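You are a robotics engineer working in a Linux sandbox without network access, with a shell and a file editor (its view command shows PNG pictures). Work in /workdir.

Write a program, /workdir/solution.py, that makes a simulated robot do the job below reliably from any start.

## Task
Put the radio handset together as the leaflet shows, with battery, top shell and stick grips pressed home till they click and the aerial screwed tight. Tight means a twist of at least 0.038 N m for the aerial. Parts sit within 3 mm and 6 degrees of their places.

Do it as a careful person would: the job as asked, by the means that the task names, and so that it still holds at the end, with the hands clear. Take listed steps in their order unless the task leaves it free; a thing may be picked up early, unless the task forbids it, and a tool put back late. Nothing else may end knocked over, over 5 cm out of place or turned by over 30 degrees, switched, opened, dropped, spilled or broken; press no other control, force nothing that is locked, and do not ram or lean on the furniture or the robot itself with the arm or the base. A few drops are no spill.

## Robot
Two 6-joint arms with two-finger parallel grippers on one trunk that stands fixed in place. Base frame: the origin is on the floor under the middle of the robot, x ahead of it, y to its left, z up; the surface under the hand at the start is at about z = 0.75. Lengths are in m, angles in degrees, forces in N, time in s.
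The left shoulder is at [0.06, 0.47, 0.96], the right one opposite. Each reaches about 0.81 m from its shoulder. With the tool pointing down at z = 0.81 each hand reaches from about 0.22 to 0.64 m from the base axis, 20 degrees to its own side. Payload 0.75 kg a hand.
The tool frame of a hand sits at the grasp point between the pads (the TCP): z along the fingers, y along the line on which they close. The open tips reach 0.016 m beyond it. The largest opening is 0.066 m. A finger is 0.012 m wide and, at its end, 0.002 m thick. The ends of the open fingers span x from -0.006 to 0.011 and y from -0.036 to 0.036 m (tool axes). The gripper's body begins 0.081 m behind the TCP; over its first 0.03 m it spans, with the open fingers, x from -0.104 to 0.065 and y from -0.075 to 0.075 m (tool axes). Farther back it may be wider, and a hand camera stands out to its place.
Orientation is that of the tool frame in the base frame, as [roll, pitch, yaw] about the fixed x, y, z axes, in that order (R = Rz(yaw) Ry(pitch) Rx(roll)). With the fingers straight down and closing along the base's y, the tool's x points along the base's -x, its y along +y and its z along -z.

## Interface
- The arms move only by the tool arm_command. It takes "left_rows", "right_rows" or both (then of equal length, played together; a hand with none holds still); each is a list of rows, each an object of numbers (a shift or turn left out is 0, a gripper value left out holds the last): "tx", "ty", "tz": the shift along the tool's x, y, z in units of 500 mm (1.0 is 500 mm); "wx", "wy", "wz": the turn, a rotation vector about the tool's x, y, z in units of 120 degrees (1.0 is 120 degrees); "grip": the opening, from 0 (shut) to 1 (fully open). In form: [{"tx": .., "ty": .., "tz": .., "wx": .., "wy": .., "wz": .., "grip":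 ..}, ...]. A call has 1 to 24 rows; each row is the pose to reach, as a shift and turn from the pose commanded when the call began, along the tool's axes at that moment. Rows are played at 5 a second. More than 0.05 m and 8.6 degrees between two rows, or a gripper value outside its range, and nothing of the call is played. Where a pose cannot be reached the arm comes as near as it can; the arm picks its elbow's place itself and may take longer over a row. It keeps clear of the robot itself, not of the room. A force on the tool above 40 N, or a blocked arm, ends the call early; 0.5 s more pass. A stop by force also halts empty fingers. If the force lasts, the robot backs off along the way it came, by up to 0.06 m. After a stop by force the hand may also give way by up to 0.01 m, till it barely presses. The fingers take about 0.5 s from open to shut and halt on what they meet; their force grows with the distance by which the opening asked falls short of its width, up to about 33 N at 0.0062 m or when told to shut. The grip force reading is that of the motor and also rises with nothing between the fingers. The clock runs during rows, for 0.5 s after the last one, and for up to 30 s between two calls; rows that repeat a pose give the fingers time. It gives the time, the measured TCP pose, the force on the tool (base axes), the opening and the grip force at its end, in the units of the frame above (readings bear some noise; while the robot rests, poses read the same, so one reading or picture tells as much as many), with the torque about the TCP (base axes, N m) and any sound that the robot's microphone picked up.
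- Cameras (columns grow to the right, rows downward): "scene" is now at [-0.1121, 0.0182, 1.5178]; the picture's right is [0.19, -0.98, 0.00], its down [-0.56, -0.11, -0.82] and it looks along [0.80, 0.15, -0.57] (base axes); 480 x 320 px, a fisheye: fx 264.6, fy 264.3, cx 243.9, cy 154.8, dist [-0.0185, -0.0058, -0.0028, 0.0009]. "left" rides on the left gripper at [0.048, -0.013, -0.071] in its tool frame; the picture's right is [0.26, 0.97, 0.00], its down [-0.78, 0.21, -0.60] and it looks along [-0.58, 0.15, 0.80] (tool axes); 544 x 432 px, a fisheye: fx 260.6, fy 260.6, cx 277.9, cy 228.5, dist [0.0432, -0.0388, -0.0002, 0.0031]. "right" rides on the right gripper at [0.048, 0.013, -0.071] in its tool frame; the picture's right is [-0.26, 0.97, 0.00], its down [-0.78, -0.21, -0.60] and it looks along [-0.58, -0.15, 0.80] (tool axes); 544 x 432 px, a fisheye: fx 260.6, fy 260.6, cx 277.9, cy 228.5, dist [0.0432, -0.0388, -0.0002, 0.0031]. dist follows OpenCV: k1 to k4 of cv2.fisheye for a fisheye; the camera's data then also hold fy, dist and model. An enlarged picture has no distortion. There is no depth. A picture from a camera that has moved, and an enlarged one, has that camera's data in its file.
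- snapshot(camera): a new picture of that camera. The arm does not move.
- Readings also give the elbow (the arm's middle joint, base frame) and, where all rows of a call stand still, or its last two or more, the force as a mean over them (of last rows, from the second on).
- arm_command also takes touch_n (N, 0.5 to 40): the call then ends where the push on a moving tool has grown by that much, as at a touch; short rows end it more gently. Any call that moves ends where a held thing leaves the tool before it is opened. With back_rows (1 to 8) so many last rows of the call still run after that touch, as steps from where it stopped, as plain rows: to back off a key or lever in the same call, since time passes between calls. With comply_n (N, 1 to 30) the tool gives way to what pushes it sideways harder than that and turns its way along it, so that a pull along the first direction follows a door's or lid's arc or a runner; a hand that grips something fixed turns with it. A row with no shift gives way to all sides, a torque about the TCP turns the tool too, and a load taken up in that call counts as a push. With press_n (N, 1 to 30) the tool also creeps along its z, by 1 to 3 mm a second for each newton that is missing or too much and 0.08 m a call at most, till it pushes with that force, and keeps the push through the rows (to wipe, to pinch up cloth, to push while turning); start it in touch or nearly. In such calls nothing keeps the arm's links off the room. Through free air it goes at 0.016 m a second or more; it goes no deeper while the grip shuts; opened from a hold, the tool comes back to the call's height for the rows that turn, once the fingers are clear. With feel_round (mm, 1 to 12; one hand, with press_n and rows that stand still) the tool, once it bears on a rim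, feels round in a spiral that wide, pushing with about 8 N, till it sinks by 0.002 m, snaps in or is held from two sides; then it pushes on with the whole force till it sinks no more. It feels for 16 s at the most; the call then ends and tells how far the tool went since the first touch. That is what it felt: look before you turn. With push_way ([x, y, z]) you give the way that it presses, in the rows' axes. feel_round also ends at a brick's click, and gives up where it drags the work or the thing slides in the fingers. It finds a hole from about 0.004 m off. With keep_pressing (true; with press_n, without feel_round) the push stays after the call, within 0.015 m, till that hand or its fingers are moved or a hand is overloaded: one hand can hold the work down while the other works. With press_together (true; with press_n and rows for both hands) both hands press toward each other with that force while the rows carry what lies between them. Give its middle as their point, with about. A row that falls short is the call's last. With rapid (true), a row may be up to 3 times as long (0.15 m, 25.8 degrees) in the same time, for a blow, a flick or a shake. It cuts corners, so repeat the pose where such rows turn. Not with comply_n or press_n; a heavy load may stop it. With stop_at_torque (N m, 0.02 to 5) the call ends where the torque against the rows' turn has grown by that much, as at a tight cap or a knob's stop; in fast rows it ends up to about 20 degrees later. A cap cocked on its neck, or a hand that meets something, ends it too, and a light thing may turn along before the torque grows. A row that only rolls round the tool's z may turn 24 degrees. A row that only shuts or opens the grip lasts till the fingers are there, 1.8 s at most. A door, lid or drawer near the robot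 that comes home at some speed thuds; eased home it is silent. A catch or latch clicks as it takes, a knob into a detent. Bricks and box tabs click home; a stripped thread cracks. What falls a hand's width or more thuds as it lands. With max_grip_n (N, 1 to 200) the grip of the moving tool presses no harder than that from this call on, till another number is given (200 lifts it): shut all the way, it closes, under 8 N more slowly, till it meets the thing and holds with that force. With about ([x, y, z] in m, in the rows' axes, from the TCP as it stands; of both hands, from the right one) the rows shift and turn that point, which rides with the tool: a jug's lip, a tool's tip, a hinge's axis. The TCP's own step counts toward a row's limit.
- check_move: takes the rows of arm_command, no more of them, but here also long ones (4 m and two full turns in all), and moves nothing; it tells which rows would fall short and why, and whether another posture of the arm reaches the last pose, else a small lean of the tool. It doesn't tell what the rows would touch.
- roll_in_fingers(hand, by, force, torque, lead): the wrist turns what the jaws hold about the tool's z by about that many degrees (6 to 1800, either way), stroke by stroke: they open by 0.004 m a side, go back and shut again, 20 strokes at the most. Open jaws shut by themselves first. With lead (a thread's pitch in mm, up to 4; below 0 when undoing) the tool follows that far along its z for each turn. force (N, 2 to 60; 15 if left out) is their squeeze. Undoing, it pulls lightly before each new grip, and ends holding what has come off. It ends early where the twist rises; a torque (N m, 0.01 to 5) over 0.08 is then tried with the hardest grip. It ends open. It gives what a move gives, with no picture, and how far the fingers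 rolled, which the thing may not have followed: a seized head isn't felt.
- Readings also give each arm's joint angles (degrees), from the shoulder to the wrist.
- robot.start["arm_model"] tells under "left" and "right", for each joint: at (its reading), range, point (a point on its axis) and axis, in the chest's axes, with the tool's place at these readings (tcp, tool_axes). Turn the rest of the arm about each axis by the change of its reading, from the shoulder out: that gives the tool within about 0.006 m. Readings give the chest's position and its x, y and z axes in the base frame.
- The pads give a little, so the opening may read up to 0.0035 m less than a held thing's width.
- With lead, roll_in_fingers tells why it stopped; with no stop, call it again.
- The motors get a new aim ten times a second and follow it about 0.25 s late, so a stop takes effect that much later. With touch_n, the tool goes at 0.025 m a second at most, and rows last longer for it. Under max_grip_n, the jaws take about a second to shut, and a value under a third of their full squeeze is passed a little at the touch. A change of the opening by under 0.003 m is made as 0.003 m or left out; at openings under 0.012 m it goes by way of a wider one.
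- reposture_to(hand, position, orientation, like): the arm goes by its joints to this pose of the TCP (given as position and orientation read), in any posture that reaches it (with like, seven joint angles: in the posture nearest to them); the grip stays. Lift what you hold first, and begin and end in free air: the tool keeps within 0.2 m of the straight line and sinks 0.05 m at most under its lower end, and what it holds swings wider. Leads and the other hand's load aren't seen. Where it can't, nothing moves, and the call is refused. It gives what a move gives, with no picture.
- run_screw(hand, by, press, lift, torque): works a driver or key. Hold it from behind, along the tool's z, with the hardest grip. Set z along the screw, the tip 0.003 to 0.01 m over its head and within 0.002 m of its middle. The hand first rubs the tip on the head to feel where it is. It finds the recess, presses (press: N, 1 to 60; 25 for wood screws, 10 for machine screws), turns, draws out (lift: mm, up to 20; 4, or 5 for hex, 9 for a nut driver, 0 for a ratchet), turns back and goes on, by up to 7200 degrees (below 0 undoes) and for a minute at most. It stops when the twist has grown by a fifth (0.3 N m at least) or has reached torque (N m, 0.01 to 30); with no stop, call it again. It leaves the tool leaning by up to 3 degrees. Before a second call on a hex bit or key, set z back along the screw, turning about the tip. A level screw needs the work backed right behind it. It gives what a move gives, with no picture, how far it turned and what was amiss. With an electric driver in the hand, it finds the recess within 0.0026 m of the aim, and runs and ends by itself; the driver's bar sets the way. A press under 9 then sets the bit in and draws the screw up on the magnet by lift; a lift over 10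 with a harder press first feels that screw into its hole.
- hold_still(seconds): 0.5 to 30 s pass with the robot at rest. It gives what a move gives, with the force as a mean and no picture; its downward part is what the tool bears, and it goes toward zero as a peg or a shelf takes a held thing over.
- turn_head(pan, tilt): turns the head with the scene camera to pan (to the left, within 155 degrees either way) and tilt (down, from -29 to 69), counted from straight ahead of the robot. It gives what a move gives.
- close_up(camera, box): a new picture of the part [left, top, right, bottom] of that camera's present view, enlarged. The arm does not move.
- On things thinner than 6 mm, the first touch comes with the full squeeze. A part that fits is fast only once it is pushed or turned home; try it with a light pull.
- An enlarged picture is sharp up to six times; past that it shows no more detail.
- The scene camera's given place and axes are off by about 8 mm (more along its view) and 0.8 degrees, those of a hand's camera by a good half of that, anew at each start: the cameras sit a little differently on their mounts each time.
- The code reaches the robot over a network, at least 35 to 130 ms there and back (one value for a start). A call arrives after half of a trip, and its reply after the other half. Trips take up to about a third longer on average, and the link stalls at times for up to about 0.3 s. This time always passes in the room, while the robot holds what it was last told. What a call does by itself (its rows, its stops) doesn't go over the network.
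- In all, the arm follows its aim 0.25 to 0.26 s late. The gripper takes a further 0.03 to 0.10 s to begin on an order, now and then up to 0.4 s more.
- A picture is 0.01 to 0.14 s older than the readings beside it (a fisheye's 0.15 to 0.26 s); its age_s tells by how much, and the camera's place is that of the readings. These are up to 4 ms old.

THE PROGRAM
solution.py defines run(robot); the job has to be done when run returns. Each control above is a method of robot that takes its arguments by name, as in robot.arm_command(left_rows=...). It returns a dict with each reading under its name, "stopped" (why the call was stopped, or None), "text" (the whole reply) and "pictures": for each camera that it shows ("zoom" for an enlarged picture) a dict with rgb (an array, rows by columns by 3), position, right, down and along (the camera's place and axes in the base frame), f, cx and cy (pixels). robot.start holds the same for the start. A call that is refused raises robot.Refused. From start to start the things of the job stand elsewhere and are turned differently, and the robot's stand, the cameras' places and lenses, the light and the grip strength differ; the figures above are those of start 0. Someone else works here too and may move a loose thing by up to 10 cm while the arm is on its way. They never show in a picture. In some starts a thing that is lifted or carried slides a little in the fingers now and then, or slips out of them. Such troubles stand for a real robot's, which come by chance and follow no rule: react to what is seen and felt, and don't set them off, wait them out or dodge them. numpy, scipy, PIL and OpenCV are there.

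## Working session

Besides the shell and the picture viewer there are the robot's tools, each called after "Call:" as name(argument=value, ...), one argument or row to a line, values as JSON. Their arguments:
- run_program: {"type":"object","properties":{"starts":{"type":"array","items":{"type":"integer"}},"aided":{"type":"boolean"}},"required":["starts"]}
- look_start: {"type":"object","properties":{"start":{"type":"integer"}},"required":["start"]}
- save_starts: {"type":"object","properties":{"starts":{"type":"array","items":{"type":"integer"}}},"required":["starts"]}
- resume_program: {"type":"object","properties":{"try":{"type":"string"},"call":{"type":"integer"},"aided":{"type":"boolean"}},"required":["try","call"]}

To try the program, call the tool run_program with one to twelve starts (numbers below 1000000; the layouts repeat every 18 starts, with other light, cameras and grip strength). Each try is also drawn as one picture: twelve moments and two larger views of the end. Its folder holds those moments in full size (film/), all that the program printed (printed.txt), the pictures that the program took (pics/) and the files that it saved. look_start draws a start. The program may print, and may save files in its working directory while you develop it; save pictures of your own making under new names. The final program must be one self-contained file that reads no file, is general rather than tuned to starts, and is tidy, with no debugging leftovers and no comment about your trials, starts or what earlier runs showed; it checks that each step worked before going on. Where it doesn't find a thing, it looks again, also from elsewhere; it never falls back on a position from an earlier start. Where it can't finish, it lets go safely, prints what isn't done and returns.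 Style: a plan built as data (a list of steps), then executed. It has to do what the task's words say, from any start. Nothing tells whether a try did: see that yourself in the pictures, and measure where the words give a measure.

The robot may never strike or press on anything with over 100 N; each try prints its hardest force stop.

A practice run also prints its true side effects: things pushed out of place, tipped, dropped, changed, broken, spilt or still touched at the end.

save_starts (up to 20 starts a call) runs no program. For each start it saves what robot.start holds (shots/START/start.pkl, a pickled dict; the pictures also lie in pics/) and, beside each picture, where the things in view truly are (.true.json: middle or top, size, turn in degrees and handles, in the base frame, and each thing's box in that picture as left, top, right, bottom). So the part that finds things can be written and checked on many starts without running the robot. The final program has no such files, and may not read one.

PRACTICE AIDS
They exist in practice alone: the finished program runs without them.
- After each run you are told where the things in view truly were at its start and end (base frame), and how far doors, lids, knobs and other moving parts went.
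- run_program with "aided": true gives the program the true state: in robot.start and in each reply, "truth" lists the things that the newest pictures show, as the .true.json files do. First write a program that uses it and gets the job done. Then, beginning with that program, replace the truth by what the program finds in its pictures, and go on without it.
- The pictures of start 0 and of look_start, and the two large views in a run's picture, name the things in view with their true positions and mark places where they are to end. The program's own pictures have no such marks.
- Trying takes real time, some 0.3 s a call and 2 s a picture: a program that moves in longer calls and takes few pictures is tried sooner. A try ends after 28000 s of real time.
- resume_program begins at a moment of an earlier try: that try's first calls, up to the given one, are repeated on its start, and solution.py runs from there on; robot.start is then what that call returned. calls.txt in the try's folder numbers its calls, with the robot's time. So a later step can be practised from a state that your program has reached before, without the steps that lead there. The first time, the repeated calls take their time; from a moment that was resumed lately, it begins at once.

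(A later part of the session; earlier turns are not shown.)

```bash
cd /workdir/dev; cat arm.py; cat x0.py; cat err1.py
```

```text
from geo import *


# ---------------------------------------------------------------- arms

def about_y(a):
    c, s = math.cos(a), math.sin(a)
    return np.array([[c, 0, s], [0, 1, 0], [-s, 0, c]])


def about_z(a):
    c, s = math.cos(a), math.sin(a)
    return np.array([[c, -s, 0], [s, c, 0], [0, 0, 1]])


class Linkage:
    """Kinematics of one arm: base turn, shoulder, elbow and a three-joint wrist."""

    def __init__(self, model, chest):
        point, at = np.array(model["point"]), np.radians(model["at"])
        upper = point[3] - point[1]
        outward = about_z(at[0] * model["axis"][0][2])[:, 0]
        self.shoulder = point[1] + chest
        self.upper, self.fore = np.linalg.norm(upper), np.linalg.norm(point[5] - point[3])
        self.hand = np.linalg.norm(model["tcp"] - point[5])
        self.bend = math.atan2(upper @ outward, upper[2]) - at[1]

    def forward(self, q):
        base = about_z(q[0])
        fore = base @ about_y(q[1] + q[2])
        R = fore @ about_z(q[3]) @ about_y(q[4]) @ about_z(q[5])
        elbow = self.shoulder + base @ about_y(q[1] + self.bend)[:, 2] * self.upper
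        return pose(elbow + fore[:, 2] * self.fore + R[:, 2] * self.hand, R)

    def inverse(self, T):
        wrist = T[:3, 3] - self.hand * T[:3, 2] - self.shoulder
        cosine = (wrist @ wrist - self.upper ** 2 - self.fore ** 2) / (2 * self.upper * self.fore)
        elbow = math.acos(min(1.0, max(-1.0, cosine)))
        base = math.atan2(wrist[1], wrist[0])
        lift = math.atan2(math.hypot(wrist[0], wrist[1]), wrist[2]) - self.bend
        lift -= math.atan2(self.fore * math.sin(elbow), self.upper + self.fore * math.cos(elbow))
        M = (about_z(base) @ about_y(lift + elbow + self.bend)).T @ T[:3, :3]
        return np.array([base, lift, elbow + self.bend, math.atan2(M[1, 2], M[0, 2]),
                         math.acos(min(1.0, max(-1.0, M[2, 2]))), math.atan2(M[2, 1], -M[2, 0])])


def lens_pixels(lens, T, points):
    """Where points fall in the full fisheye picture of a camera at pose T."""
    local = carry(inv(T), np.atleast_2d(points))
    radius = np.maximum(np.hypot(local[:, 0], local[:, 1]), 1e-9)
    angle = np.arctan2(radius, local[:, 2])
    bent = angle * (1 + sum(k * angle ** (2 * n + 2) for n, k in enumerate(lens["dist"])))
    return local[:, :2] * (bent / radius)[:, None] * (lens["f"], lens["fy"]) + (lens["cx"], lens["cy"])


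def enlarge(robot, camera, T, points, margin):
    """An enlarged picture round the points, from a camera believed to be at pose T."""
    lens = robot.start["pictures"][camera]
    size = np.array(lens["rgb"].shape[1::-1])
    pixels = np.clip(lens_pixels(lens, T, points), 0, size)
    half = np.maximum(np.ptp(pixels, axis=0) / 2 + margin, 40)
    middle = np.clip((pixels.min(0) + pixels.max(0)) / 2, 40, size - 40)
    box = np.r_[np.maximum(middle - half, 0), np.minimum(middle + half, size)]
    return robot.close_up(camera=camera, box=[int(v) for v in box])["pictures"]["zoom"]


FRICTION = np.radians([0.3, 0.8, 0.55, 0.2, 0.2, 0.3])
OPENING = 0.066


class Rig:
    """The robot, its latest readings and the sounds that it has heard."""

    def __init__(self, robot):
        self.robot, self.reply = robot, robot.start
        self.arms = [Arm(self, "left"), Arm(self, "right")]

    def call(self, name, **arguments):
        self.reply = getattr(self.robot, name)(**arguments)
        return self.reply


class Arm:
    """One arm, moved by its joint angles, with friction and the errors of its readings allowed for."""

    def __init__(self, rig, side):
        start = rig.robot.start
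        self.rig, self.side = rig, side
        self.linkage = Linkage(start["arm_model"][side], np.array(start["chest position"]))
        self.aim, self.opening = self.read(), OPENING
        self.mount = inv(self.aim) @ camera_pose(start["pictures"][side])
        self.errors = np.zeros((3, 6))
        self.bias, self.friction = np.zeros(6), FRICTION.copy()
        self.doubt = np.diag(np.r_[np.full(6, 0.01), 0.3 * FRICTION]) ** 2
        self.take_reading()

    def reading(self, name):
        return self.rig.reply[f"{self.side}_{name}"]

    def read(self):
        return pose(self.reading("position"), rpy(*self.reading("orientation")))

    def take_reading(self):
        """Forget how the joints came to rest and go by the readings, as is needed after any contact."""
        self.way, self.led = np.zeros(6), self.linkage.inverse(self.read()) + self.bias

    @property
    def q(self):
        return self.led - self.bias - self.way * self.friction

    def tool_at(self, q, errors=None):
        base, joints, _ = self.errors if errors is None else errors
        return step(base) @ self.linkage.forward(q + joints)

    def camera_at(self, q, errors=None):
        errors = self.errors if errors is None else errors
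        return self.tool_at(q, errors) @ self.mount @ step(errors[2])

    def joints_for(self, T):
        return self.linkage.inverse(inv(step(self.errors[0])) @ T) - self.errors[1]

    @property
    def tool(self):
        return self.tool_at(self.q)

    def send(self, commands, **options):
        """Play joint commands as rows. Returns whether all of them were played."""
        poses, last = [], self.aim
        for q in commands:
            goal = self.linkage.forward(q)
            change = gap(last, goal)
            n = int(max(np.linalg.norm(change[:3]) / 0.049, np.linalg.norm(change[3:]) / math.radians(8.5))) + 1
            poses += [last @ step(change * (k + 1) / n) for k in range(n)]
            last = goal
        for first in range(0, len(poses), 24):
            rows = []
            for T in poses[first:first + 24]:
                values = gap(self.aim, T) * ([2] * 3 + [1.5 / np.pi] * 3)
                rows.append(dict(zip(("tx", "ty", "tz", "wx", "wy", "wz"), values.tolist()), grip=self.opening / OPENING))
            if self.rig.call("arm_command", **{self.side + "_rows": rows}, **options)["stopped"]:
                self.aim = self.read()
                return False
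            self.aim = T
        return True

    def follow(self, path, dwell=2):
        """Go through the joint angles of path. Each joint is led by its friction and ends unloaded."""
        start = at = self.q
        commands = []
        for q in path:
            moved = np.abs(q - at) > 0.0002
            self.way = np.where(moved, np.sign(q - at), self.way)
            self.led = np.where(moved, q + self.bias + self.way * self.friction, self.led)
            at = self.q
            commands.append(self.led)
        done = self.send(commands + commands[-1:] * dwell + [at + self.bias])
        if done:
            self.learn(np.linalg.norm(at - start))
        else:
            self.take_reading()
        return done

    def learn(self, travel):
        """Update the joints' bias and friction from where they came to rest."""
        read = self.read()
        q = self.linkage.inverse(read)
        spread = np.array([self.linkage.inverse(read @ step(d)) - q for d in np.diag([0.0003] * 3 + [0.002] * 3)])
        noise = spread.T @ spread + np.diag(np.where(self.way, 0.0005, 0.02) ** 2)
        self.doubt[:6, :6] += np.eye(6) * ((0.004 * travel) ** 2 + 0.0001 ** 2)
        H = np.c_[np.eye(6), np.diag(self.way)]
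        gain = self.doubt @ H.T @ np.linalg.inv(H @ self.doubt @ H.T + noise)
        change = gain @ (self.q - q)
        self.bias, self.friction = self.bias + change[:6], self.friction + change[6:]
        self.doubt -= gain @ H @ self.doubt

    def look(self, points, margin=12):
        """An enlarged picture round the points from the hand's camera."""
        T = self.camera_at(self.q)
        return Shot(enlarge(self.rig.robot, self.side, T, points, margin), T)

    def line(self, T, pace=1.0, start=None):
        """Joint angles that take the tool along a straight line to T, one for each row."""
        first, last = self.q if start is None else start, self.joints_for(T)
        A = self.tool_at(first)
        swing = turn_of(inv(A) @ T @ pose(R=about_z(first[5] - last[5])))
        rows = max(np.linalg.norm(T[:3, 3] - A[:3, 3]) / 0.04, (np.linalg.norm(swing) + abs(last[5] - first[5])) / 0.14) / pace
        path = []
        for share in eased(rows):
            q = self.joints_for(pose(A[:3, 3] + share * (T[:3, 3] - A[:3, 3]), A[:3, :3] @ turn(share * swing)))
            path.append(np.r_[q[:5], first[5] + share * (last[5] - first[5])])
        return path


def eased(rows):
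    """Shares of a way, one for each row, slower at both ends."""
    speeds = [1.0] * int(rows + 0.999)
    speeds = np.array([0.5] + speeds[1:] + [0.5, 0.2] if rows > 0.5 else [1.0, 0.5] if rows > 0.1 else [1.0])
    return np.cumsum(speeds) / speeds.sum()
import pickle,time
np.set_printoptions(precision=3,suppress=True,linewidth=170)
LOG=[]
def note(a,tag,shot=None,**kw):
    LOG.append(dict(side=a.side,tag=tag,q=a.q,led=a.led.copy(),way=a.way.copy(),bias=a.bias.copy(),fr=a.friction.copy(),aim=a.aim.copy(),read=a.read(),mount=a.mount,errors=a.errors.copy(),
        r={k:v for k,v in a.rig.reply.items() if k not in('pictures','text','arm_model')},shot=None if shot is None else dict(rgb=shot.rgb,f=shot.f,cx=shot.centre[0],cy=shot.centre[1],T=shot.T),**kw))
def go(a,T,pace=1.0): return a.follow(a.line(T,pace))
def hop(a,T,z):
    A=a.tool; up=shifted(A,[0,0,max(0,z-A[2,3])]); over=shifted(T,[0,0,max(0,z-T[2,3])])
    p=a.line(up); p+=a.line(over,start=p[-1]); p+=a.line(T,start=p[-1]); return a.follow(p)
def ok(a,T):
    q=a.joints_for(T); return q[2]>0.45 and abs(q[5])<2.95 and 0.2<q[4]<1.8
def viewpose(a,P,yaw,pitch,dist,off=(0,-0.35),roll=0):
    R=rpy(0,0,yaw)@rpy(0,pitch,0)@rpy(roll,0,0)@DOWN; M=a.mount@step(a.errors[2]); d=M[:3,:3]@unit([off[0],off[1],1])
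    return pose(np.array(P)-R@(M[:3,3]+dist*d),R)
def setgrip(a,w):
    a.opening=w; a.send([a.q+a.bias]*2)
def cube(P,r): return np.array(P)+r*np.array([[x,y,z] for x in(-1,1) for y in (-1,1) for z in (-1,1)])
def save(robot): pickle.dump(dict(start={k:v for k,v in robot.start.items()},log=LOG),open('log.pkl','wb'))
ERR1={'left': [[-0.006, 0.00206, -0.00249, 0.00145, 0.00279, 0.01048], [-0.01135, -0.00295, -0.00625, 0.00084, -0.03531, -0.01466], [-0.00076, 0.00596, 0.0027, 0.00193, 0.0028, 0.00022]], 'right': [[-0.00323, -0.00424, -0.00248, -0.00582, 0.01093, -0.00589], [0.00981, -0.01326, -0.00103, -0.01676, 0.02727, 0.03808], [-0.00299, 0.00334, -0.00436, -0.00329, -0.00242, 0.00419]]}
```

```bash
cd /workdir/dev; cat models.py; cat dv.py; cat t9.py; cat t14.py; cat build.py mont.py; cat e3.py e4.py
```

```text
from geo import *
SH=dict(h=14.5,rc=10,t=2.4,fz=3,bz=8.5,bx=33.3,by=58,bl=22,bw=11,ey=86.3,sr=2.3,sz=9.3,px=13,py1=13,py2=-55,bossr=4,bossz=11.3,pinr=2,pinz=16.5,postr=3,ay=-69,br=4.5,brz=25.6,str=2,stz=35,
 ribi=13.4,ribo=15.6,ribz=7.5,ry1=61.5,ry2=34,eri=24.3,ero=22,clx=21.5,clz=18,cl1=22,cl2=-66,cll=9)
def shell(p):
    s=Shape(2.0)
    out=outline(54,160,p['rc']); inn=outline(54-2*p['t'],160-2*p['t'],p['rc']-p['t'])
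    for k in range(len(out)):
        q=np.array([out[k-1],out[k],inn[k],inn[k-1]]); s.solid(np.r_[level(q,0),level(q,p['h'])])
    s.solid(np.r_[level(inn,0),level(inn,p['fz'])])
    s.loop(out,p['h']); s.loop(inn,p['h']); s.loop(inn,p['fz']); s.loop(out,0)
    for c,w,l in [((x*p['bx'],y*p['by']),p['bw'],p['bl']) for x in (1,-1) for y in (1,0,-1)]+[((0,y*p['ey']),p['bl'],p['bw']) for y in (1,-1)]:
        s.prism(outline(w,l,0,c),0,p['bz']); s.ring(p['sr'],p['sz'],c)
    for x,y in ((1,p['py1']),(-1,p['py2'])):
        s.turned([(p['bossr'],p['fz']),(p['bossr'],p['bossz']),(p['pinr'],p['bossz']),(p['pinr'],p['pinz']-0.7)],(x*p['px'],y))
        s.turned([(p['postr'],p['fz']),(p['postr'],p['bossz'])],(-x*p['px'],y))
    s.turned([(p['br'],p['fz']),(p['br'],p['brz']),(p['str'],p['brz']),(p['str'],p['stz']-0.7)],(0,p['ay']))
    for x in (1,-1):
        for a,b in ((p['ry1'],72),(p['eri'],p['ry2'])):
            s.prism(outline(p['ribo']-p['ribi'],b-a,0,(x*(p['ribo']+p['ribi'])/2,(a+b)/2)),p['fz'],p['ribz'])
        for y in (p['cl1'],p['cl2']):
            w=27-p['t']-p['clx']
            s.prism(outline(w,p['cll'],0,(x*(p['clx']+w/2),y)),p['fz'],p['clz'])
    s.prism(outline(2*p['ribo'],p['eri']-p['ero'],0,(0,(p['eri']+p['ero'])/2)),p['fz'],p['ribz'])
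    return s
def calibrate(build,p,groups,free=None,iters=4,scale=1.2,prior=0.5,verbose=True):
    """groups: list of [T, shots, screens]; fits the sizes p and each T"""
    free=free or list(p)
    for it in range(iters):
        s=build(p); ds=[build({**p,k:p[k]+1e-3}) for k in free]
        H=np.eye(len(free))/prior**2; g=np.zeros(len(free)); shares=[]
        for G in groups:
            G[0],sh,_=refine(s,G[0],G[1],G[2],scales=(2*scale,scale)); shares.append(sh); T=G[0]
            Js,rs,ws=[],[],[]
            for shot in G[1]:
                idx,pts,px,nr=seen_edges(s,T,shot,G[2])
                if not len(idx): continue
                pl,st=shot.edges_across(px,nr,int(2.5*scale+2)); miss,tr=nearest_edges(pl,st,scale)
                eye=carry(inv(T),shot.T[:3,3]); J=slopes(pts,nr,T,shot); cols=[]; n0=len(s.edges(eye)[0])
                for d in ds:
                    q=d.edges(eye)[0]
                    cols.append(((q[idx]-pts)*J[:,:3]).sum(1)/1e-3 if len(q)==n0 else np.zeros(len(idx)))
                Js.append(np.c_[J,np.array(cols).T]); rs.append(miss); ws.append(tr)
            if not Js: continue
            J=np.concatenate(Js); r=np.concatenate(rs); w=np.concatenate(ws)
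            A=(J.T*w)@J; b=(J.T*w)@r
            K=np.linalg.solve(A[:6,:6]+np.eye(6)*1e-3,np.c_[A[:6,6:],b[:6]])
            H+=A[6:,6:]-A[6:,:6]@K[:,:-1]; g+=b[6:]-A[6:,:6]@K[:,-1]
        d=np.linalg.solve(H,g)*1.5
        p={**p,**{k:p[k]+x for k,x in zip(free,d)}}
        if verbose: print('it',it,'share',np.mean(shares).round(3),'max step',np.abs(d).max().round(3))
    sd=np.sqrt(np.diag(np.linalg.inv(H)))
    if verbose: print(', '.join(f'{k}={p[k]:.2f}'+(f'(±{e:.2f})' if e>0.05 else '') for k,e in zip(free,sd)))
    return p
import sys,json,pickle
sys.path.insert(0,'/workdir/dev')
from geo import *
from PIL import Image
np.set_printoptions(precision=4,suppress=True,linewidth=170)
def loadpic(path):
    d=json.load(open(path+'.json')); d['rgb']=np.array(Image.open(path+'.png').convert('RGB')); return d
def overlay(shape,T,shot,screens=(),k=2,img=None,col=None):
    if img is None: img=cv2.resize((255*(shot.rgb/255.)**0.7).astype(np.uint8),None,fx=k,fy=k,interpolation=cv2.INTER_CUBIC)
    _,pts,px,nr=seen_edges(shape,T,shot,screens)
    if not len(px): return img
    pl,st=shot.edges_across(px,nr,3); miss,tr=nearest_edges(pl,st,0.8)
    for p,n,t in zip(px,nr,tr):
        c=(p+0.5)*k-0.5; d=n[::-1]*(-1,1)*1.5
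        cv2.line(img,tuple(((c-d)*16).astype(int)),tuple(((c+d)*16).astype(int)),col or ((0,255,0) if t>0.3 else (255,0,255)),1,cv2.LINE_AA,4)
    return img
def tile(ims,cols,out='/workdir/m.png',rot=True):
    h=max(i.shape[0] for i in ims); w=max(i.shape[1] for i in ims)
    M=np.zeros((h*((len(ims)+cols-1)//cols),w*cols,3),np.uint8)
    for k,i in enumerate(ims): M[(k//cols)*h:(k//cols)*h+i.shape[0],(k%cols)*w:(k%cols)*w+i.shape[1]]=i[::-1,::-1] if rot else i
    Image.fromarray(M).save(out)
def ortho(shots,T,z,xr,yr,s=8,grid=10):
    # rows: x decreasing, columns: y decreasing
    xs=np.arange(xr[1],xr[0],-1/s); ys=np.arange(yr[1],yr[0],-1/s)
    P=np.stack([np.tile(xs[:,None],(1,len(ys))),np.tile(ys[None],(len(xs),1)),np.full((len(xs),len(ys)),z)],-1)*MM
    out=np.zeros(P.shape,np.float32)
    for sh in shots:
        px=sh.project(carry(T,P)); m=sh.inside(px,1); out[m]=sh.sample(px)[m]
    out=(255*(out/255)**0.7).astype(np.uint8)
    for x in range(-200,200,grid):
        if xr[0]<x<xr[1]:
            r=int(round((xr[1]-x)*s)); out[r,::6]=(0,255,255); cv2.putText(out,str(x),(0,r),0,0.4,(255,255,0))
        if yr[0]<x<yr[1]:
            c=int(round((yr[1]-x)*s)); out[::6,c]=(0,255,255); cv2.putText(out,str(x),(c,10),0,0.4,(255,255,0))
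    return out
def pnp(shot,obj,px,T0):
    from scipy.optimize import least_squares
    f=lambda x:(shot.project(carry(T0@step(x),np.array(obj)*MM))-px).ravel()
    r=least_squares(f,np.zeros(6)); return T0@step(r.x),np.abs(r.fun).max()
def triang(shots,pxs,Ts):
    A=np.zeros((3,3)); b=np.zeros(3)
    for sh,p,T in zip(shots,pxs,Ts):
        d=T[:3,:3].T@sh.ray(p); o=carry(inv(T),sh.T[:3,3]); M=np.eye(3)-np.outer(d,d); A+=M; b+=M@o
    return np.linalg.solve(A,b)/MM
def mkshot(e,T=None):
    s=e['shot']; return Shot(dict(rgb=s['rgb'],f=s['f'],cx=s['cx'],cy=s['cy']),s['T'] if T is None else T)
def bright(rgb,g=0.45,k=1): return cv2.resize((255*(rgb/255.)**g).astype(np.uint8),None,fx=k,fy=k,interpolation=cv2.INTER_CUBIC)
def gridded(img,k,stepp=50):
    img=img.copy()
    for v in range(0,int(img.shape[0]/k),stepp):
        c=int((v+0.5)*k); img[c,::5]=(0,255,255); img[::5,c]=(0,255,255); cv2.putText(img,str(v),(c+2,12),0,0.4,(255,255,0)); cv2.putText(img,str(v),(2,c-2),0,0.4,(255,255,0))
    return img
from dv import *
from arm import *
from scipy.optimize import least_squares
d=pickle.load(open('/workdir/runs/009_start1/rec.pkl','rb')); Ts=pickle.load(open('poses009.pkl','rb')); T0=pose([0.365,0,0.764])
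class R: pass
r=R(); r.start=pickle.load(open('/workdir/shots/1/start.pkl','rb')); rig=Rig(r); out={}
for a in rig.arms:
    D=[(a.linkage.inverse(pose(x['r'][a.side+'_position'],rpy(*x['r'][a.side+'_orientation']))),T0@inv(T)@camera_pose(x['cam'])) for x,T in zip(d['rec'],Ts) if x['side']==a.side]
    sd=np.array([[0.005]*3+[0.01]*3,[0.03]*6,[0.005]*3+[0.01]*3]).ravel(); O=pose([0,-0.03,0.09])
    f=lambda x:np.r_[np.ravel([gap(C@O,a.camera_at(q,x.reshape(3,6))@O)/np.array([3e-4]*3+[2e-3]*3) for q,C in D]),x/sd]
    s=least_squares(f,np.zeros(18),x_scale=1e-3); out[a.side]=s.x.reshape(3,6).round(5).tolist(); print(s.fun[:-18].reshape(-1,6).std(0)*([.3]*3+[.115]*3)); print(s.x.reshape(3,6)); print(a.mount@step(s.x[12:]))
open('err1.py','w').write('ERR1=%r\n'%out)
from dv import *
from scipy.optimize import least_squares
L=pickle.load(open('../runs/012_start3/log.pkl','rb'))['log']
P0=dict(xa=3.4,za=16.5,ya=0,xb=-6,zb=16,yb=0,xo=3.2,yo=1.4,zo=17,xb2=-8,yb2=3,xa2=20,ya2=3,xo2=20,yo2=15,xw=-3.2,yw=1.2,zw=-1.5,xw1=-4,xw2=8,yw2=3)
def segs(p):
    A=(p['xa'],p['ya'],p['za']);B=(p['xb'],p['yb'],p['zb']);O=(p['xo'],p['yo'],p['zo']);W=(p['xw'],p['yw'],p['zw']);z=-22
    return np.array([(A,B),(B,(p['xb2'],p['yb2'],z)),(O,(p['xo2'],p['yo2'],z)),(A,(p['xa2'],p['ya2'],z)),(W,(p['xw1'],p['yw2'],z)),(W,(p['xw2'],p['yw2'],z)),(A,O)])*MM
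# rough lines picked by hand: (index, sign, segment, pixel)
picks=[(0,-1,1,(12,430)),(0,1,1,(447,540)),(4,-1,1,(30,542)),(4,1,1,(332,542)),(0,-1,2,(0,177.5)),(0,1,2,(543,311)),(4,-1,2,(0,145)),(4,1,2,(543,287)),
(0,-1,3,(0,220)),(4,-1,3,(0,300)),(4,1,3,(543,415)),(0,1,3,(543,352)),(0,-1,4,(0,388)),(0,1,4,(483,542)),(4,1,4,(373,542)),(4,-1,4,(0,500)),(0,-1,5,(0,298)),(4,1,5,(488,542)),(4,-1,5,(0,442)),(0,1,5,(543,430))]
corners=[(0,-1,0,0,(144,173.5)),(0,-1,0,1,(143,212)),(0,-1,4,0,(104,235)),(0,1,0,0,(412,242)),(0,1,0,1,(397,273)),(0,1,4,0,(430,308)),(4,-1,0,0,(174.5,116)),(4,-1,0,1,(160,188)),(4,-1,4,0,(124,248)),(4,1,0,0,(342,159)),(4,1,0,1,(316,230)),(4,1,4,0,(353,295)),(4,-1,2,0,(163,112)),(4,1,2,0,(351,161)),(0,-1,2,0,(140,171.5)),(0,1,2,0,(414,242.5))]
keys=list(P0); SH={i:mkshot(L[i]) for i in range(28)}
def proj(i,s,x):
    p=dict(zip(keys,x[12:])); e=L[i]; c=x[:6] if e['side']=='left' else x[6:12]; SH[i].T=e['mount']@step(c)
    return SH[i].project(segs(p)*(1,s,1)+(0,s*e['r'][e['side']+'_width']/2,0))
def dist(seg,px):
    d=unit(seg[1]-seg[0]); return (np.array(px)-seg[0])@np.array([-d[1],d[0]])
def prior(x):
    p=dict(zip(keys,x[12:])); return np.r_[x[:12]/np.array(([0.005]*3+[0.006]*3)*2),(p['xb']+6)*30,(p['zb']-16)*30,(x[12:]-list(P0.values()))/10]
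def res(x):
    out=[dist(proj(i,s,x)[k],px) for i,s,k,px in picks]
    for i,s,k,j,px in corners: out+=list(proj(i,s,x)[k,j]-px)
    return np.r_[out,prior(x)]
sc=np.r_[[1e-3]*12,[1]*len(keys)]
r=least_squares(res,np.r_[np.zeros(12),list(P0.values())],x_scale=sc,loss='soft_l1'); x=r.x; print(r.fun[:len(picks)].round(1))
Mt=L[0]['mount']@step(x[:6]); F=np.diag([1,-1,1,1.]); x[6:12]=gap(L[14]['mount'],F@Mt@np.diag([-1,1,1,1.]))
use=[i for i in range(28) if L[i]['tag']=='fing' and L[i]['r'][L[i]['side']+'_width']>0.005]
# coarse search for the right camera
def score(x,idx):
    t=0
    for i in idx:
        for s in (1,-1):
            for seg in proj(i,s,x)[:3]:
                px=seg[0]+np.linspace(0.1,0.9,15)[:,None]*(seg[1]-seg[0]); d=unit(seg[1]-seg[0]); n=np.array([-d[1],d[0]]); m=SH[i].inside(px)
                if m.any(): t+=np.abs(np.log(10+SH[i].sample((px[m]+4*n)[None]).mean(-1))-np.log(10+SH[i].sample((px[m]-4*n)[None]).mean(-1))).sum()
    return t
rng=np.random.default_rng(0); best=score(x,[14,17])
for it in range(1500):
    y=x.copy(); y[6:9]+=rng.normal(size=3)*0.004*(1-it/1600); s=score(y,[14,17])
    if s>best: best,x=s,y
for scale in (8,5,3,2,1.2,0.8,0.8):
    obs=[]
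    for i in use:
        for s in (1,-1):
            for k,seg in enumerate(proj(i,s,x)):
                if k in (3,6) and scale>2: continue
                n_=int(np.linalg.norm(seg[1]-seg[0])/12)+1; px=seg[0]+((np.arange(n_)+0.5)/n_)[:,None]*(seg[1]-seg[0]); px=px[SH[i].inside(px)]
                if not len(px): continue
                d=unit(seg[1]-seg[0]); n=np.tile([-d[1],d[0]],(len(px),1)); pl,st=SH[i].edges_across(px,n,int(2.5*scale+2)); miss,tr=nearest_edges(pl,st,scale)
                obs.append((i,s,k,px+n*miss[:,None],tr))
    def res(x):
        pr={(i,s):proj(i,s,x) for i in use for s in (1,-1)}
        return np.r_[np.concatenate([dist(pr[i,s][k],px)*np.sqrt(tr)/scale for i,s,k,px,tr in obs]),prior(x)]
    r=least_squares(res,x,x_scale=sc,max_nfev=6); x=r.x
    print(scale,[round(np.concatenate([o[4] for o in obs if o[2]==k] or [[0]]).mean(),2) for k in range(7)],r.fun.std()*scale)
sd=np.sqrt(np.diag(np.linalg.inv(r.jac.T@r.jac)))
print(', '.join(f'{k}={v:.2f}(±{e:.2f})' for k,v,e in zip(keys,x[12:],sd[12:])))
for i,c in ((0,x[:6]),(14,x[6:12])): print(c,'\n',L[i]['mount'][:3,3],'\n',(L[i]['mount']@step(c))[:3])
ims=[]
for i in (0,4,14,20):
    im=bright(SH[i].rgb,0.5,1.6)
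    for s in (1,-1):
        for seg in proj(i,s,x): cv2.line(im,*[tuple((((p+0.5)*1.6-0.5)*16).astype(int)) for p in seg],(0,255,0),1,cv2.LINE_AA,4)
    ims.append(im)
tile(ims,2,rot=False)
import sys,re
parts=sys.argv[1:]
out=[]
for p in parts:
    t=open('/workdir/dev/'+p).read()
    t=re.sub(r'^from (geo|arm|models|shapes|world|plan|job|dv) import \*\n+','\n\n',t,flags=re.M)
    out.append(t.rstrip('\n')+'\n')
open('/workdir/solution.py','w').write(''.join(out))
import sys
from PIL import Image, ImageDraw
def mont(files,out,cols=3,rot=0,scale=1.0,label=True):
    ims=[Image.open(f).convert('RGB').rotate(rot,expand=True) for f in files]
    if scale!=1: ims=[i.resize((int(i.width*scale),int(i.height*scale)),Image.LANCZOS) for i in ims]
    w=max(i.width for i in ims); h=max(i.height for i in ims)
    rows=(len(ims)+cols-1)//cols
    M=Image.new('RGB',(w*cols,h*rows))
    for k,i in enumerate(ims):
        M.paste(i,((k%cols)*w,(k//cols)*h))
        if label: ImageDraw.Draw(M).text(((k%cols)*w+3,(k//cols)*h+3),files[k].split('/')[-1],fill=(255,255,0))
    M.save(out)
if __name__=='__main__':
    a=sys.argv
    mont(a[5:],a[1],int(a[2]),int(a[3]),float(a[4]))
CAL={'left':[[-5.1e-3,-1.1e-3,-1.3e-3,*np.radians([-0.07,0.06,0.49])],np.radians([0.39,0.08,0.19,0.01,-1.73,-0.91]),[0,5.9e-3,3.7e-3,*np.radians([0.1,0.19,0.01])]]}
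def expA(rig):
    L,R=rig.arms; go(R,pose([0.27,-0.44,1.05],DOWN)); rng=np.random.default_rng(0)
    S=np.array([0.365,0.1,0.775]); box=S+np.array([[x,y,0] for x in(-0.04,0.04) for y in (-0.09,0.09)])
    for k in range(14):
        go(L,pose([0.3+0.15*rng.random(),0.05+0.2*rng.random(),0.85+0.08*rng.random()],rpy(0,rng.normal()*6,rng.uniform(-60,30))@DOWN)); note(L,'roam')
    for T in (pose([0.40,0.10,0.86],DOWN),pose([0.36,0.06,0.86],rpy(0,0,-90)@DOWN)):
        go(L,shifted(T,[0,0,0.03])); go(L,T); note(L,'first',L.look(box),goal=T)
        for k in range(5):
            q=L.joints_for(T); w=np.where(L.joints_for(shifted(T,[0,0,-0.01]))>q,1,-1) if k==0 else w
            b=w*np.radians(0.35); L.follow([q-b,q-b,q-b/2,q]); note(L,'same',L.look(box),goal=T)
        for k in range(10):
            G=L.tool@step(np.r_[rng.normal(size=3)*[0.4e-3,1e-3,2e-3][k%3],0,0,0]); go(L,G); note(L,'small',L.look(box),goal=G)
        for k in range(3):
            G=shifted(L.tool,[0,0,-0.008]); go(L,G,0.3); note(L,'down',L.look(box),goal=G)
def expB(rig):
    L,R=rig.arms; go(R,pose([0.27,-0.44,1.05],DOWN)); rng=np.random.default_rng(0); K=np.array([150,280,230,60,100,30.])
    L.opening=0
    for k in range(6):
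        go(L,pose([0.27+0.1*rng.random(),0.05+0.2*rng.random(),0.87+0.08*rng.random()],rpy(0,rng.normal()*6,rng.uniform(-60,30))@DOWN)); note(L,'roam')
    for P,yaw in (((0.28,0.25),0),((0.28,0.0),-90)):
        T=pose([*P,0.80],rpy(0,0,yaw)@DOWN); hop(L,T,0.86); note(L,'over')
        for k in range(16):
            G=shifted(T,[0,0,-0.003*(k+1)]); q=L.joints_for(G); keep=L.bias.copy(),L.friction.copy(),L.doubt.copy(); go(L,G); L.bias,L.friction,L.doubt=keep; note(L,'descend',goal=G)
            if L.read()[2,3]-G[2,3]>0.004: break
        L.take_reading(); q=L.q; F0=L.linkage.forward(q)
        J=np.array([np.r_[(lambda G:(G[:3,3]-F0[:3,3]))(L.linkage.forward(q+d)),turn_of(L.linkage.forward(q+d)[:3,:3]@F0[:3,:3].T)]/1e-5 for d in np.eye(6)*1e-5]).T
        def push(F,extra=np.zeros(6),tag='push'):
            c=q+L.bias+J.T@np.r_[F,0,0,0]/K+extra; L.send([c]*4); note(L,tag,F=F,c=c,J=J)
        for f in (0,5,10,15,20,25,30,20,10,0,10,20): push([0,0,-f])
        for j in range(6):
            for s in (1,-1,0): push([0,0,-20],s*np.eye(6)[j]*np.radians([1,0.8,0.8,1,1,1.5][j]),'j%d'%j)
        for f in (10,0): push([0,0,-f])
        L.take_reading(); go(L,shifted(T,[0,0,0.05])); note(L,'up')
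def expC(rig):
    L,R=rig.arms; robot=rig.robot
    for a in (L,R):
        o=R if a is L else L; sg=1 if a is L else -1
        go(o,pose([0.27,-0.44*sg,1.05],DOWN))
        for P,yaw in (((0.36,0.03*sg,0.9),-90*sg),((0.33,0.1*sg,0.92),0)):
            go(a,pose(P,rpy(0,0,yaw)@DOWN))
            for w in (0.066,0.05,0.035,0.02,0.01,0):
                setgrip(a,w); T=a.tool
                note(a,'fing',a.look(carry(T,[[0,w/2+0.01,0.018],[0,-w/2-0.01,0.018],[0.01,w/2+0.01,-0.02],[0.01,-w/2-0.01,-0.02]])))
                if w in(0.066,0.02) and yaw: note(a,'fingwide',a.look(carry(T,[[0,0.05,0.03],[0,-0.05,0.03],[0.02,0.05,-0.055],[0.02,-0.05,-0.055]])))
    rig.call('turn_head',pan=0,tilt=40); cam=camera_pose(robot.snapshot(camera='scene')['pictures']['scene'])
    for yaw,w,pit in ((0,0.066,0),(-90,0.066,0),(-180,0.03,0),(0,0.03,-50),(-90,0.0,50),(0,0,50)):
        L.opening=w; T=pose([0.33,0.2,1.05],rpy(0,pit,0)@rpy(0,0,yaw)@DOWN)
        if not ok(L,T): print('skip',yaw,pit,np.degrees(L.joints_for(T))); continue
        go(L,T); z=enlarge(robot,'scene',cam,cube(carry(T,[0,0,-0.08]),0.08),0); note(L,'body',Shot(z))
def expD(rig):
    L,R=rig.arms
    for a in rig.arms: a.errors=np.array(ERR1[a.side])
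    go(R,pose([0.27,-0.44,1.05],DOWN))
    things=[(L,'pcb',[0.4,0.17,0.782],0.042,0.13),(L,'battery',[0.305,0.21,0.773],0.028,0.12),(L,'grip',[0.245,0.173,0.773],0.012,0.11),(L,'button',[0.501,0.084,0.757],0.012,0.11),
       (R,'grip',[0.269,-0.134,0.773],0.012,0.16),(R,'top',[0.407,-0.226,0.775],0.075,0.21),(R,'aerial',[0.325,-0.222,0.82],0.05,0.17)]
    for a,name,P,r,dist in things:
        if a is R and L.tool[1,3]<0.4: go(L,shifted(L.tool,[0,0,0.1])); go(L,pose([0.27,0.44,1.05],DOWN))
        n=0
        for yaw,pitch in ((0,0),(-45,-22),(-90,0),(-135,-15),(170,0),(135,-20),(90,0),(45,-22),(0,20)):
            T=viewpose(a,P,yaw,pitch,dist)
            low=carry(T,[[0,0.036,0.016],[0,-0.036,0.016]])[:,2].min()
            if not ok(a,T) or low<(0.807 if a is L else 0.80): print('skip',name,yaw,pitch,round(low,3)); continue
            if a is R:
                l=carry(inv(T),[[0.325,-0.222,z] for z in np.linspace(0.77,0.885,12)])
                if ((l[:,2]<-0.06)&(np.abs(l[:,:2]).max(1)<0.12)|(l[:,2]<0.035)&(np.abs(l[:,0])<0.04)&(np.abs(l[:,1])<0.07)).any(): print('aerial',name,yaw,pitch); continue
            hop(a,T,0.85 if a is L else 0.925); note(a,name,a.look(cube(P,r*0.8),6))
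def run(robot):
    rig=Rig(robot); key=round(robot.start['head pan, tilt'][0],1); t=time.time()
    try: {10.8:expA,-7.0:expB,22.7:expC,-2.1:expD}[key](rig)
    finally: save(robot); print('wall',time.time()-t,'sim',rig.reply['time'])
def run(robot):
    rig=Rig(robot); L,R=rig.arms
    go(R,pose([0.27,-0.44,1.05],DOWN)); T=pose([0.36,0.06,0.90],rpy(0,0,-45)@DOWN)
    go(L,shifted(T,[0,0,0.03])); go(L,T)
    def rows(*ds): return [dict(zip(('tx','ty','tz','wx','wy','wz'),map(float,np.r_[np.array(d[:3])/500,np.array(d[3:])/120]))) for d in ds]
    def show(tag):
        r=rig.reply; print('%-8s'%tag,r['time'],(np.array(r['left_position'])*1e3).round(1),r['left_orientation'],r.get('left_mean force'),r['left_wrist_force'],r['left_ft_torque'])
    Z=[0]*6
    for k in range(6): rig.call('arm_command',left_rows=rows(*[Z]*6)); show('zero')
    for k in range(8): rig.call('arm_command',left_rows=rows(*[[0,0,0.01*(-1)**k,0,0,0]]*6)); show('z.01')
    for k in range(8): rig.call('arm_command',left_rows=rows(*[[0,0,0.3*(-1)**k,0,0,0]]*6)); show('z.3')
    for k in range(8): rig.call('arm_command',left_rows=rows(*[[0,0,1.5*(-1)**k,0,0,0]]*6)); show('z1.5')
    for k in range(8): rig.call('arm_command',left_rows=rows([0,0,3,0,0,0],*[Z]*6)); show('z3back')
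    for k in range(5): rig.call('hold_still',seconds=1.2); show('hold')
    for k in range(8): rig.call('arm_command',left_rows=rows(*[[0,0,0,0,0,3*(-1)**k]]*6)); show('roll3')
    for k in range(12): rig.call('arm_command',left_rows=rows(*[[0,0,20*(-1)**k,0,0,0]]*6)); show('z20')
    for k in range(12): rig.call('arm_command',left_rows=rows(*[[0,0,20*(-1)**k*min(1,i/10),0,0,0] for i in range(1,14)])); show('z20slow')
    for k in range(12): rig.call('arm_command',left_rows=rows(*[[0,0,20*(-1)**k,0,0,0]]*4),touch_n=30); show('z20touch')
```

```bash
cd /workdir; ls runs/006_start0/pics runs/008_start0/pics runs/011_start101/pics; cat shots/1/pics/000_scene.true.json | python3 -c "import json,sys; d=json.load(sys.stdin); print(json.dumps(d)[:5000])"; cat dev/lib0.py | head -80
```

```text
runs/006_start0/pics:
000_left.json
000_left.png
000_right.json
000_right.png
000_scene.json
000_scene.png
003_left.json
003_left.png
004_zoom.json
004_zoom.png
005_zoom.json
005_zoom.png
006_zoom.json
006_zoom.png
007_zoom.json
007_zoom.png
008_zoom.json
008_zoom.png
009_zoom.json
009_zoom.png
012_left.json
012_left.png
013_zoom.json
013_zoom.png
014_zoom.json
014_zoom.png
016_left.json
016_left.png
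017_zoom.json
017_zoom.png
018_zoom.json
018_zoom.png
020_left.json
020_left.png
021_zoom.json
021_zoom.png
022_zoom.json
022_zoom.png
023_zoom.json
023_zoom.png
024_zoom.json
024_zoom.png

runs/008_start0/pics:
000_left.json
000_left.png
000_right.json
000_right.png
000_scene.json
000_scene.png
006_left.json
006_left.png
007_zoom.json
007_zoom.png
012_left.json
012_left.png
013_zoom.json
013_zoom.png
017_left.json
017_left.png
018_zoom.json
018_zoom.png
023_left.json
023_left.png
024_zoom.json
024_zoom.png
029_left.json
029_left.png
030_zoom.json
030_zoom.png
037_right.json
037_right.png
038_zoom.json
038_zoom.png
043_right.json
043_right.png
044_zoom.json
044_zoom.png
045_zoom.json
045_zoom.png
049_right.json
049_right.png
050_zoom.json
050_zoom.png
051_zoom.json
051_zoom.png
056_right.json
056_right.png
057_zoom.json
057_zoom.png
058_zoom.json
058_zoom.png
059_zoom.json
059_zoom.png

runs/011_start101/pics:
000_left.json
000_left.png
000_right.json
000_right.png
000_scene.json
000_scene.png
003_scene.json
003_scene.png
004_zoom.json
004_zoom.png
005_zoom.json
005_zoom.png
006_zoom.json
006_zoom.png
{"time_s": 0.0, "things": [{"name": "circuit board", "centre": [0.4, 0.17, 0.786], "size": [0.08, 0.038, 0.029], "yaw": -90.0, "tilt": 0, "foot_top_z": [0.772, 0.801], "box": [172, 68, 197, 81]}, {"name": "lamp button", "centre": [0.501, 0.084, 0.756], "size": [0.015, 0.015, 0.018], "yaw": 88.0, "tilt": 95, "foot_top_z": [0.746, 0.767]}, {"name": "block battery", "centre": [0.305, 0.21, 0.773], "size": [0.048, 0.026, 0.017], "yaw": 31.0, "tilt": 0, "foot_top_z": [0.764, 0.781], "box": [163, 91, 177, 107]}, {"name": "top shell", "centre": [0.407, -0.226, 0.771], "size": [0.16, 0.054, 0.014], "yaw": -75.0, "tilt": 0, "foot_top_z": [0.764, 0.778], "box": [279, 57, 328, 83]}, {"name":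 "stick grip", "centre": [0.245, 0.173, 0.773], "size": [0.015, 0.015, 0.018], "yaw": -68.0, "tilt": 0, "foot_top_z": [0.764, 0.782]}, {"name": "stick grip", "centre": [0.269, -0.134, 0.773], "size": [0.015, 0.015, 0.018], "yaw": -164.0, "tilt": 0, "foot_top_z": [0.764, 0.782]}, {"name": "aerial", "centre": [0.325, -0.222, 0.822], "size": [0.012, 0.012, 0.117], "yaw": -90.0, "tilt": 0, "foot_top_z": [0.764, 0.881], "box": [304, 66, 316, 93]}, {"name": "lower shell", "centre": [0.365, 0.0, 0.781], "size": [0.16, 0.054, 0.035], "yaw": -90.0, "tilt": 0, "foot_top_z": [0.764, 0.799], "box": [210, 72, 262, 89]}, {"name": "handset job board", "centre": [0.355, 0.0, 0.761], "size": [0.52, 0.25, 0.023], "yaw": -90.0, "tilt": 0, "foot_top_z": [0.75, 0.773], "box": [153, 56, 323, 125]}, {"name": "radio handset leaflet", "centre": [0.612, 0.369, 0.883], "size": [0.42, 0.193, 0.265], "yaw": -91.0, "tilt": 0, "foot_top_z": [0.75, 1.015], "box": [60, -29, 201, 72]}, {"name": "artificial plant", "centre": [0.583, -0.066, 0.781], "size": [0.114, 0.075, 0.114], "yaw": -129.0, "tilt": 88, "foot_top_z": [0.727, 0.834], "box": [236, 22, 266, 46]}, {"name": "plush flower", "centre": [0.592, -0.199, 0.768], "corners": [[0.65, -0.205, 0.769], [0.601, -0.143, 0.769], [0.544, -0.218, 0.768], [0.596, -0.252, 0.765]], "top_z": 0.786, "box": [273, 22, 304, 44]}, {"name": "striped plush pig", "centre": [0.684, -0.201, 0.776], "corners": [[0.709, -0.168, 0.776], [0.679, -0.146, 0.767], [0.66, -0.238, 0.777], [0.69, -0.25, 0.785]], "top_z": 0.803}, {"name": "plush puppy", "centre": [0.74, -0.069, 0.768], "corners": [[0.788, -0.034, 0.777], [0.664, -0.038, 0.761], [0.662, -0.09, 0.76], [0.784, -0.111, 0.776]], "top_z": 0.794, "box": [232, 0, 262, 12]}]}
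import numpy as np, cv2, pickle, math
from scipy.spatial.transform import Rotation as Rot
from PIL import Image
np.set_printoptions(precision=4,suppress=True,linewidth=160)
def pose(p,R):
    T=np.eye(4); T[:3,:3]=R; T[:3,3]=p; return T
def rpy(a): return Rot.from_euler('xyz',a,degrees=True).as_matrix()
def Rz(a): return rpy([0,0,a])
def Ry(a): return rpy([0,a,0])
def Rx(a): return rpy([a,0,0])
DOWN=rpy([180,0,180])
class Arm:
    def __init__(s,robot,side):
        s.robot=robot; s.side=side; s.r=robot.start
        s.cmd=s.read()
        s.grip=1.0
    def read(s): return pose(s.r[s.side+'_position'],rpy(s.r[s.side+'_orientation']))
    def rows(s,T,step=0.04,turn=7.5):
        D=np.linalg.inv(s.cmd)@T
        rv=Rot.from_matrix(D[:3,:3]).as_rotvec(degrees=True); t=D[:3,3]
        n=int(max(1,math.ceil(np.linalg.norm(t)/step),math.ceil(np.linalg.norm(rv)/turn)))
        return n,t,rv
    def go(s,T,grip=None,step=0.04,turn=7.5,hold=0,**kw):
        if grip is not None: s.grip=grip
        while True:
            n,t,rv=s.rows(T,step,turn)
            m=min(n,24-hold)
            rows=[]
            for i in list(range(1,m+1))+[m]*hold:
                a=t*i/n/0.5; b=rv*i/n/120
                rows.append(dict(tx=a[0],ty=a[1],tz=a[2],wx=b[0],wy=b[1],wz=b[2],grip=s.grip))
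            rows=[{k:float(v) for k,v in r.items()} for r in rows]
            s.r=s.robot.arm_command(**{s.side+'_rows':rows},**kw)
            s.cmd=s.cmd@pose(t*m/n,Rot.from_rotvec(rv*m/n,degrees=True).as_matrix())
            if s.r['stopped'] or m==n: return s.r
    def show(s,tag=''):
        r=s.r; k=s.side
        print(tag,k,'t',r['time'],'cmd',s.cmd[:3,3],Rot.from_matrix(s.cmd[:3,:3]).as_euler('xyz',degrees=True).round(1),'pos',r[k+'_position'],r[k+'_orientation'],'F',r[k+'_wrist_force'],'T',r[k+'_ft_torque'],'w',r[k+'_width'],r[k+'_grip_force'],'stop',r['stopped'])
def proj(cam,P):
    P=np.atleast_2d(P)-cam['position']
    X=P@np.array([cam['right'],cam['down'],cam['along']]).T
    if cam.get('model')=='fisheye':
        r=np.hypot(X[:,0],X[:,1]); th=np.arctan2(r,X[:,2]); k=cam['dist']
        td=th*(1+k[0]*th**2+k[1]*th**4+k[2]*th**6+k[3]*th**8)
        sc=td/np.maximum(r,1e-9)
        return np.c_[cam['f']*X[:,0]*sc+cam['cx'],cam['fy']*X[:,1]*sc+cam['cy']]
    return np.c_[cam['f']*X[:,0]/X[:,2]+cam['cx'],cam['f']*X[:,1]/X[:,2]+cam['cy']]
def zoom_at(robot,camname,cam,P,half):
    u,v=proj(cam,P)[0]
    H,W=cam['rgb'].shape[:2]
    b=[int(max(0,u-half)),int(max(0,v-half)),int(min(W,u+half)),int(min(H,v+half))]
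    r=robot.close_up(camera=camname,box=b)
    print('zoom',b,r['text'])
    return r['pictures']['zoom']
CAMP={'left':np.array([0.048,-0.013,-0.071]),'right':np.array([0.048,0.013,-0.071])}
def view(robot,A,P,R,cpos,half,safe=None):
    T=pose(np.array(cpos)-R@CAMP[A.side],R)
    if safe:
        U=A.cmd.copy(); U[2,3]=max(safe,U[2,3]); A.go(U)
        U=T.copy(); U[2,3]=max(safe,U[2,3]); A.go(U)
    A.go(T,hold=2); A.show()
    cam=robot.snapshot(camera=A.side)['pictures'][A.side]
    for p,h in zip(P,half): zoom_at(robot,A.side,cam,p,h)
    return cam
def aim(robot,A,P,yaw,pitch,dist,half,safe=None,off=(0,-0.3),more=()):
    # camera looks at P; tool yawed and pitched
    R=Rz(yaw)@Ry(pitch)@DOWN
    sg=1 if A.side=='left' else -1
    al=np.array([-0.58,0.15*sg,0.80]); dn=np.array([-0.78,0.21*sg,-0.60]); rt=np.array([0.26*sg,0.97,0])
    d=al+off[0]*rt+off[1]*dn; d/=np.linalg.norm(d)
    return view(robot,A,[P]+[m[0] for m in more],R,np.array(P)-dist*R@d,[half]+[m[1] for m in more],safe)
REC=[]
def record(robot,A,P,half,tag=''):
    T=A.read(); sg=1 if A.side=='left' else -1
    c0=robot.start['pictures'][A.side]; T0=pose(robot.start[A.side+'_position'],rpy(robot.start[A.side+'_orientation']))
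    D=T@np.linalg.inv(T0)
    cam=dict(c0); cam['position']=D[:3,:3]@c0['position']+D[:3,3]
    for k in ('right','down','along'): cam[k]=D[:3,:3]@c0[k]
    u,v=proj(cam,P)[0]
    b=[int(max(0,u-half)),int(max(0,v-half)),int(min(544,u+half)),int(min(432,v+half))]
```

View /workdir/runs/011_start101/pics/004_zoom.png

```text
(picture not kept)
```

```bash
cd /workdir; python3 dev/mont.py m.png 4 180 0.8 runs/006_start0/pics/{004,005,006,007,008,009,013,014,017,018,021,022}_zoom.png; python3 dev/mont.py m2.png 4 180 0.8 runs/008_start0/pics/{007,013,018,024,030,038,044,045,050,051,057,058}_zoom.png
```

```text
(no output)
```

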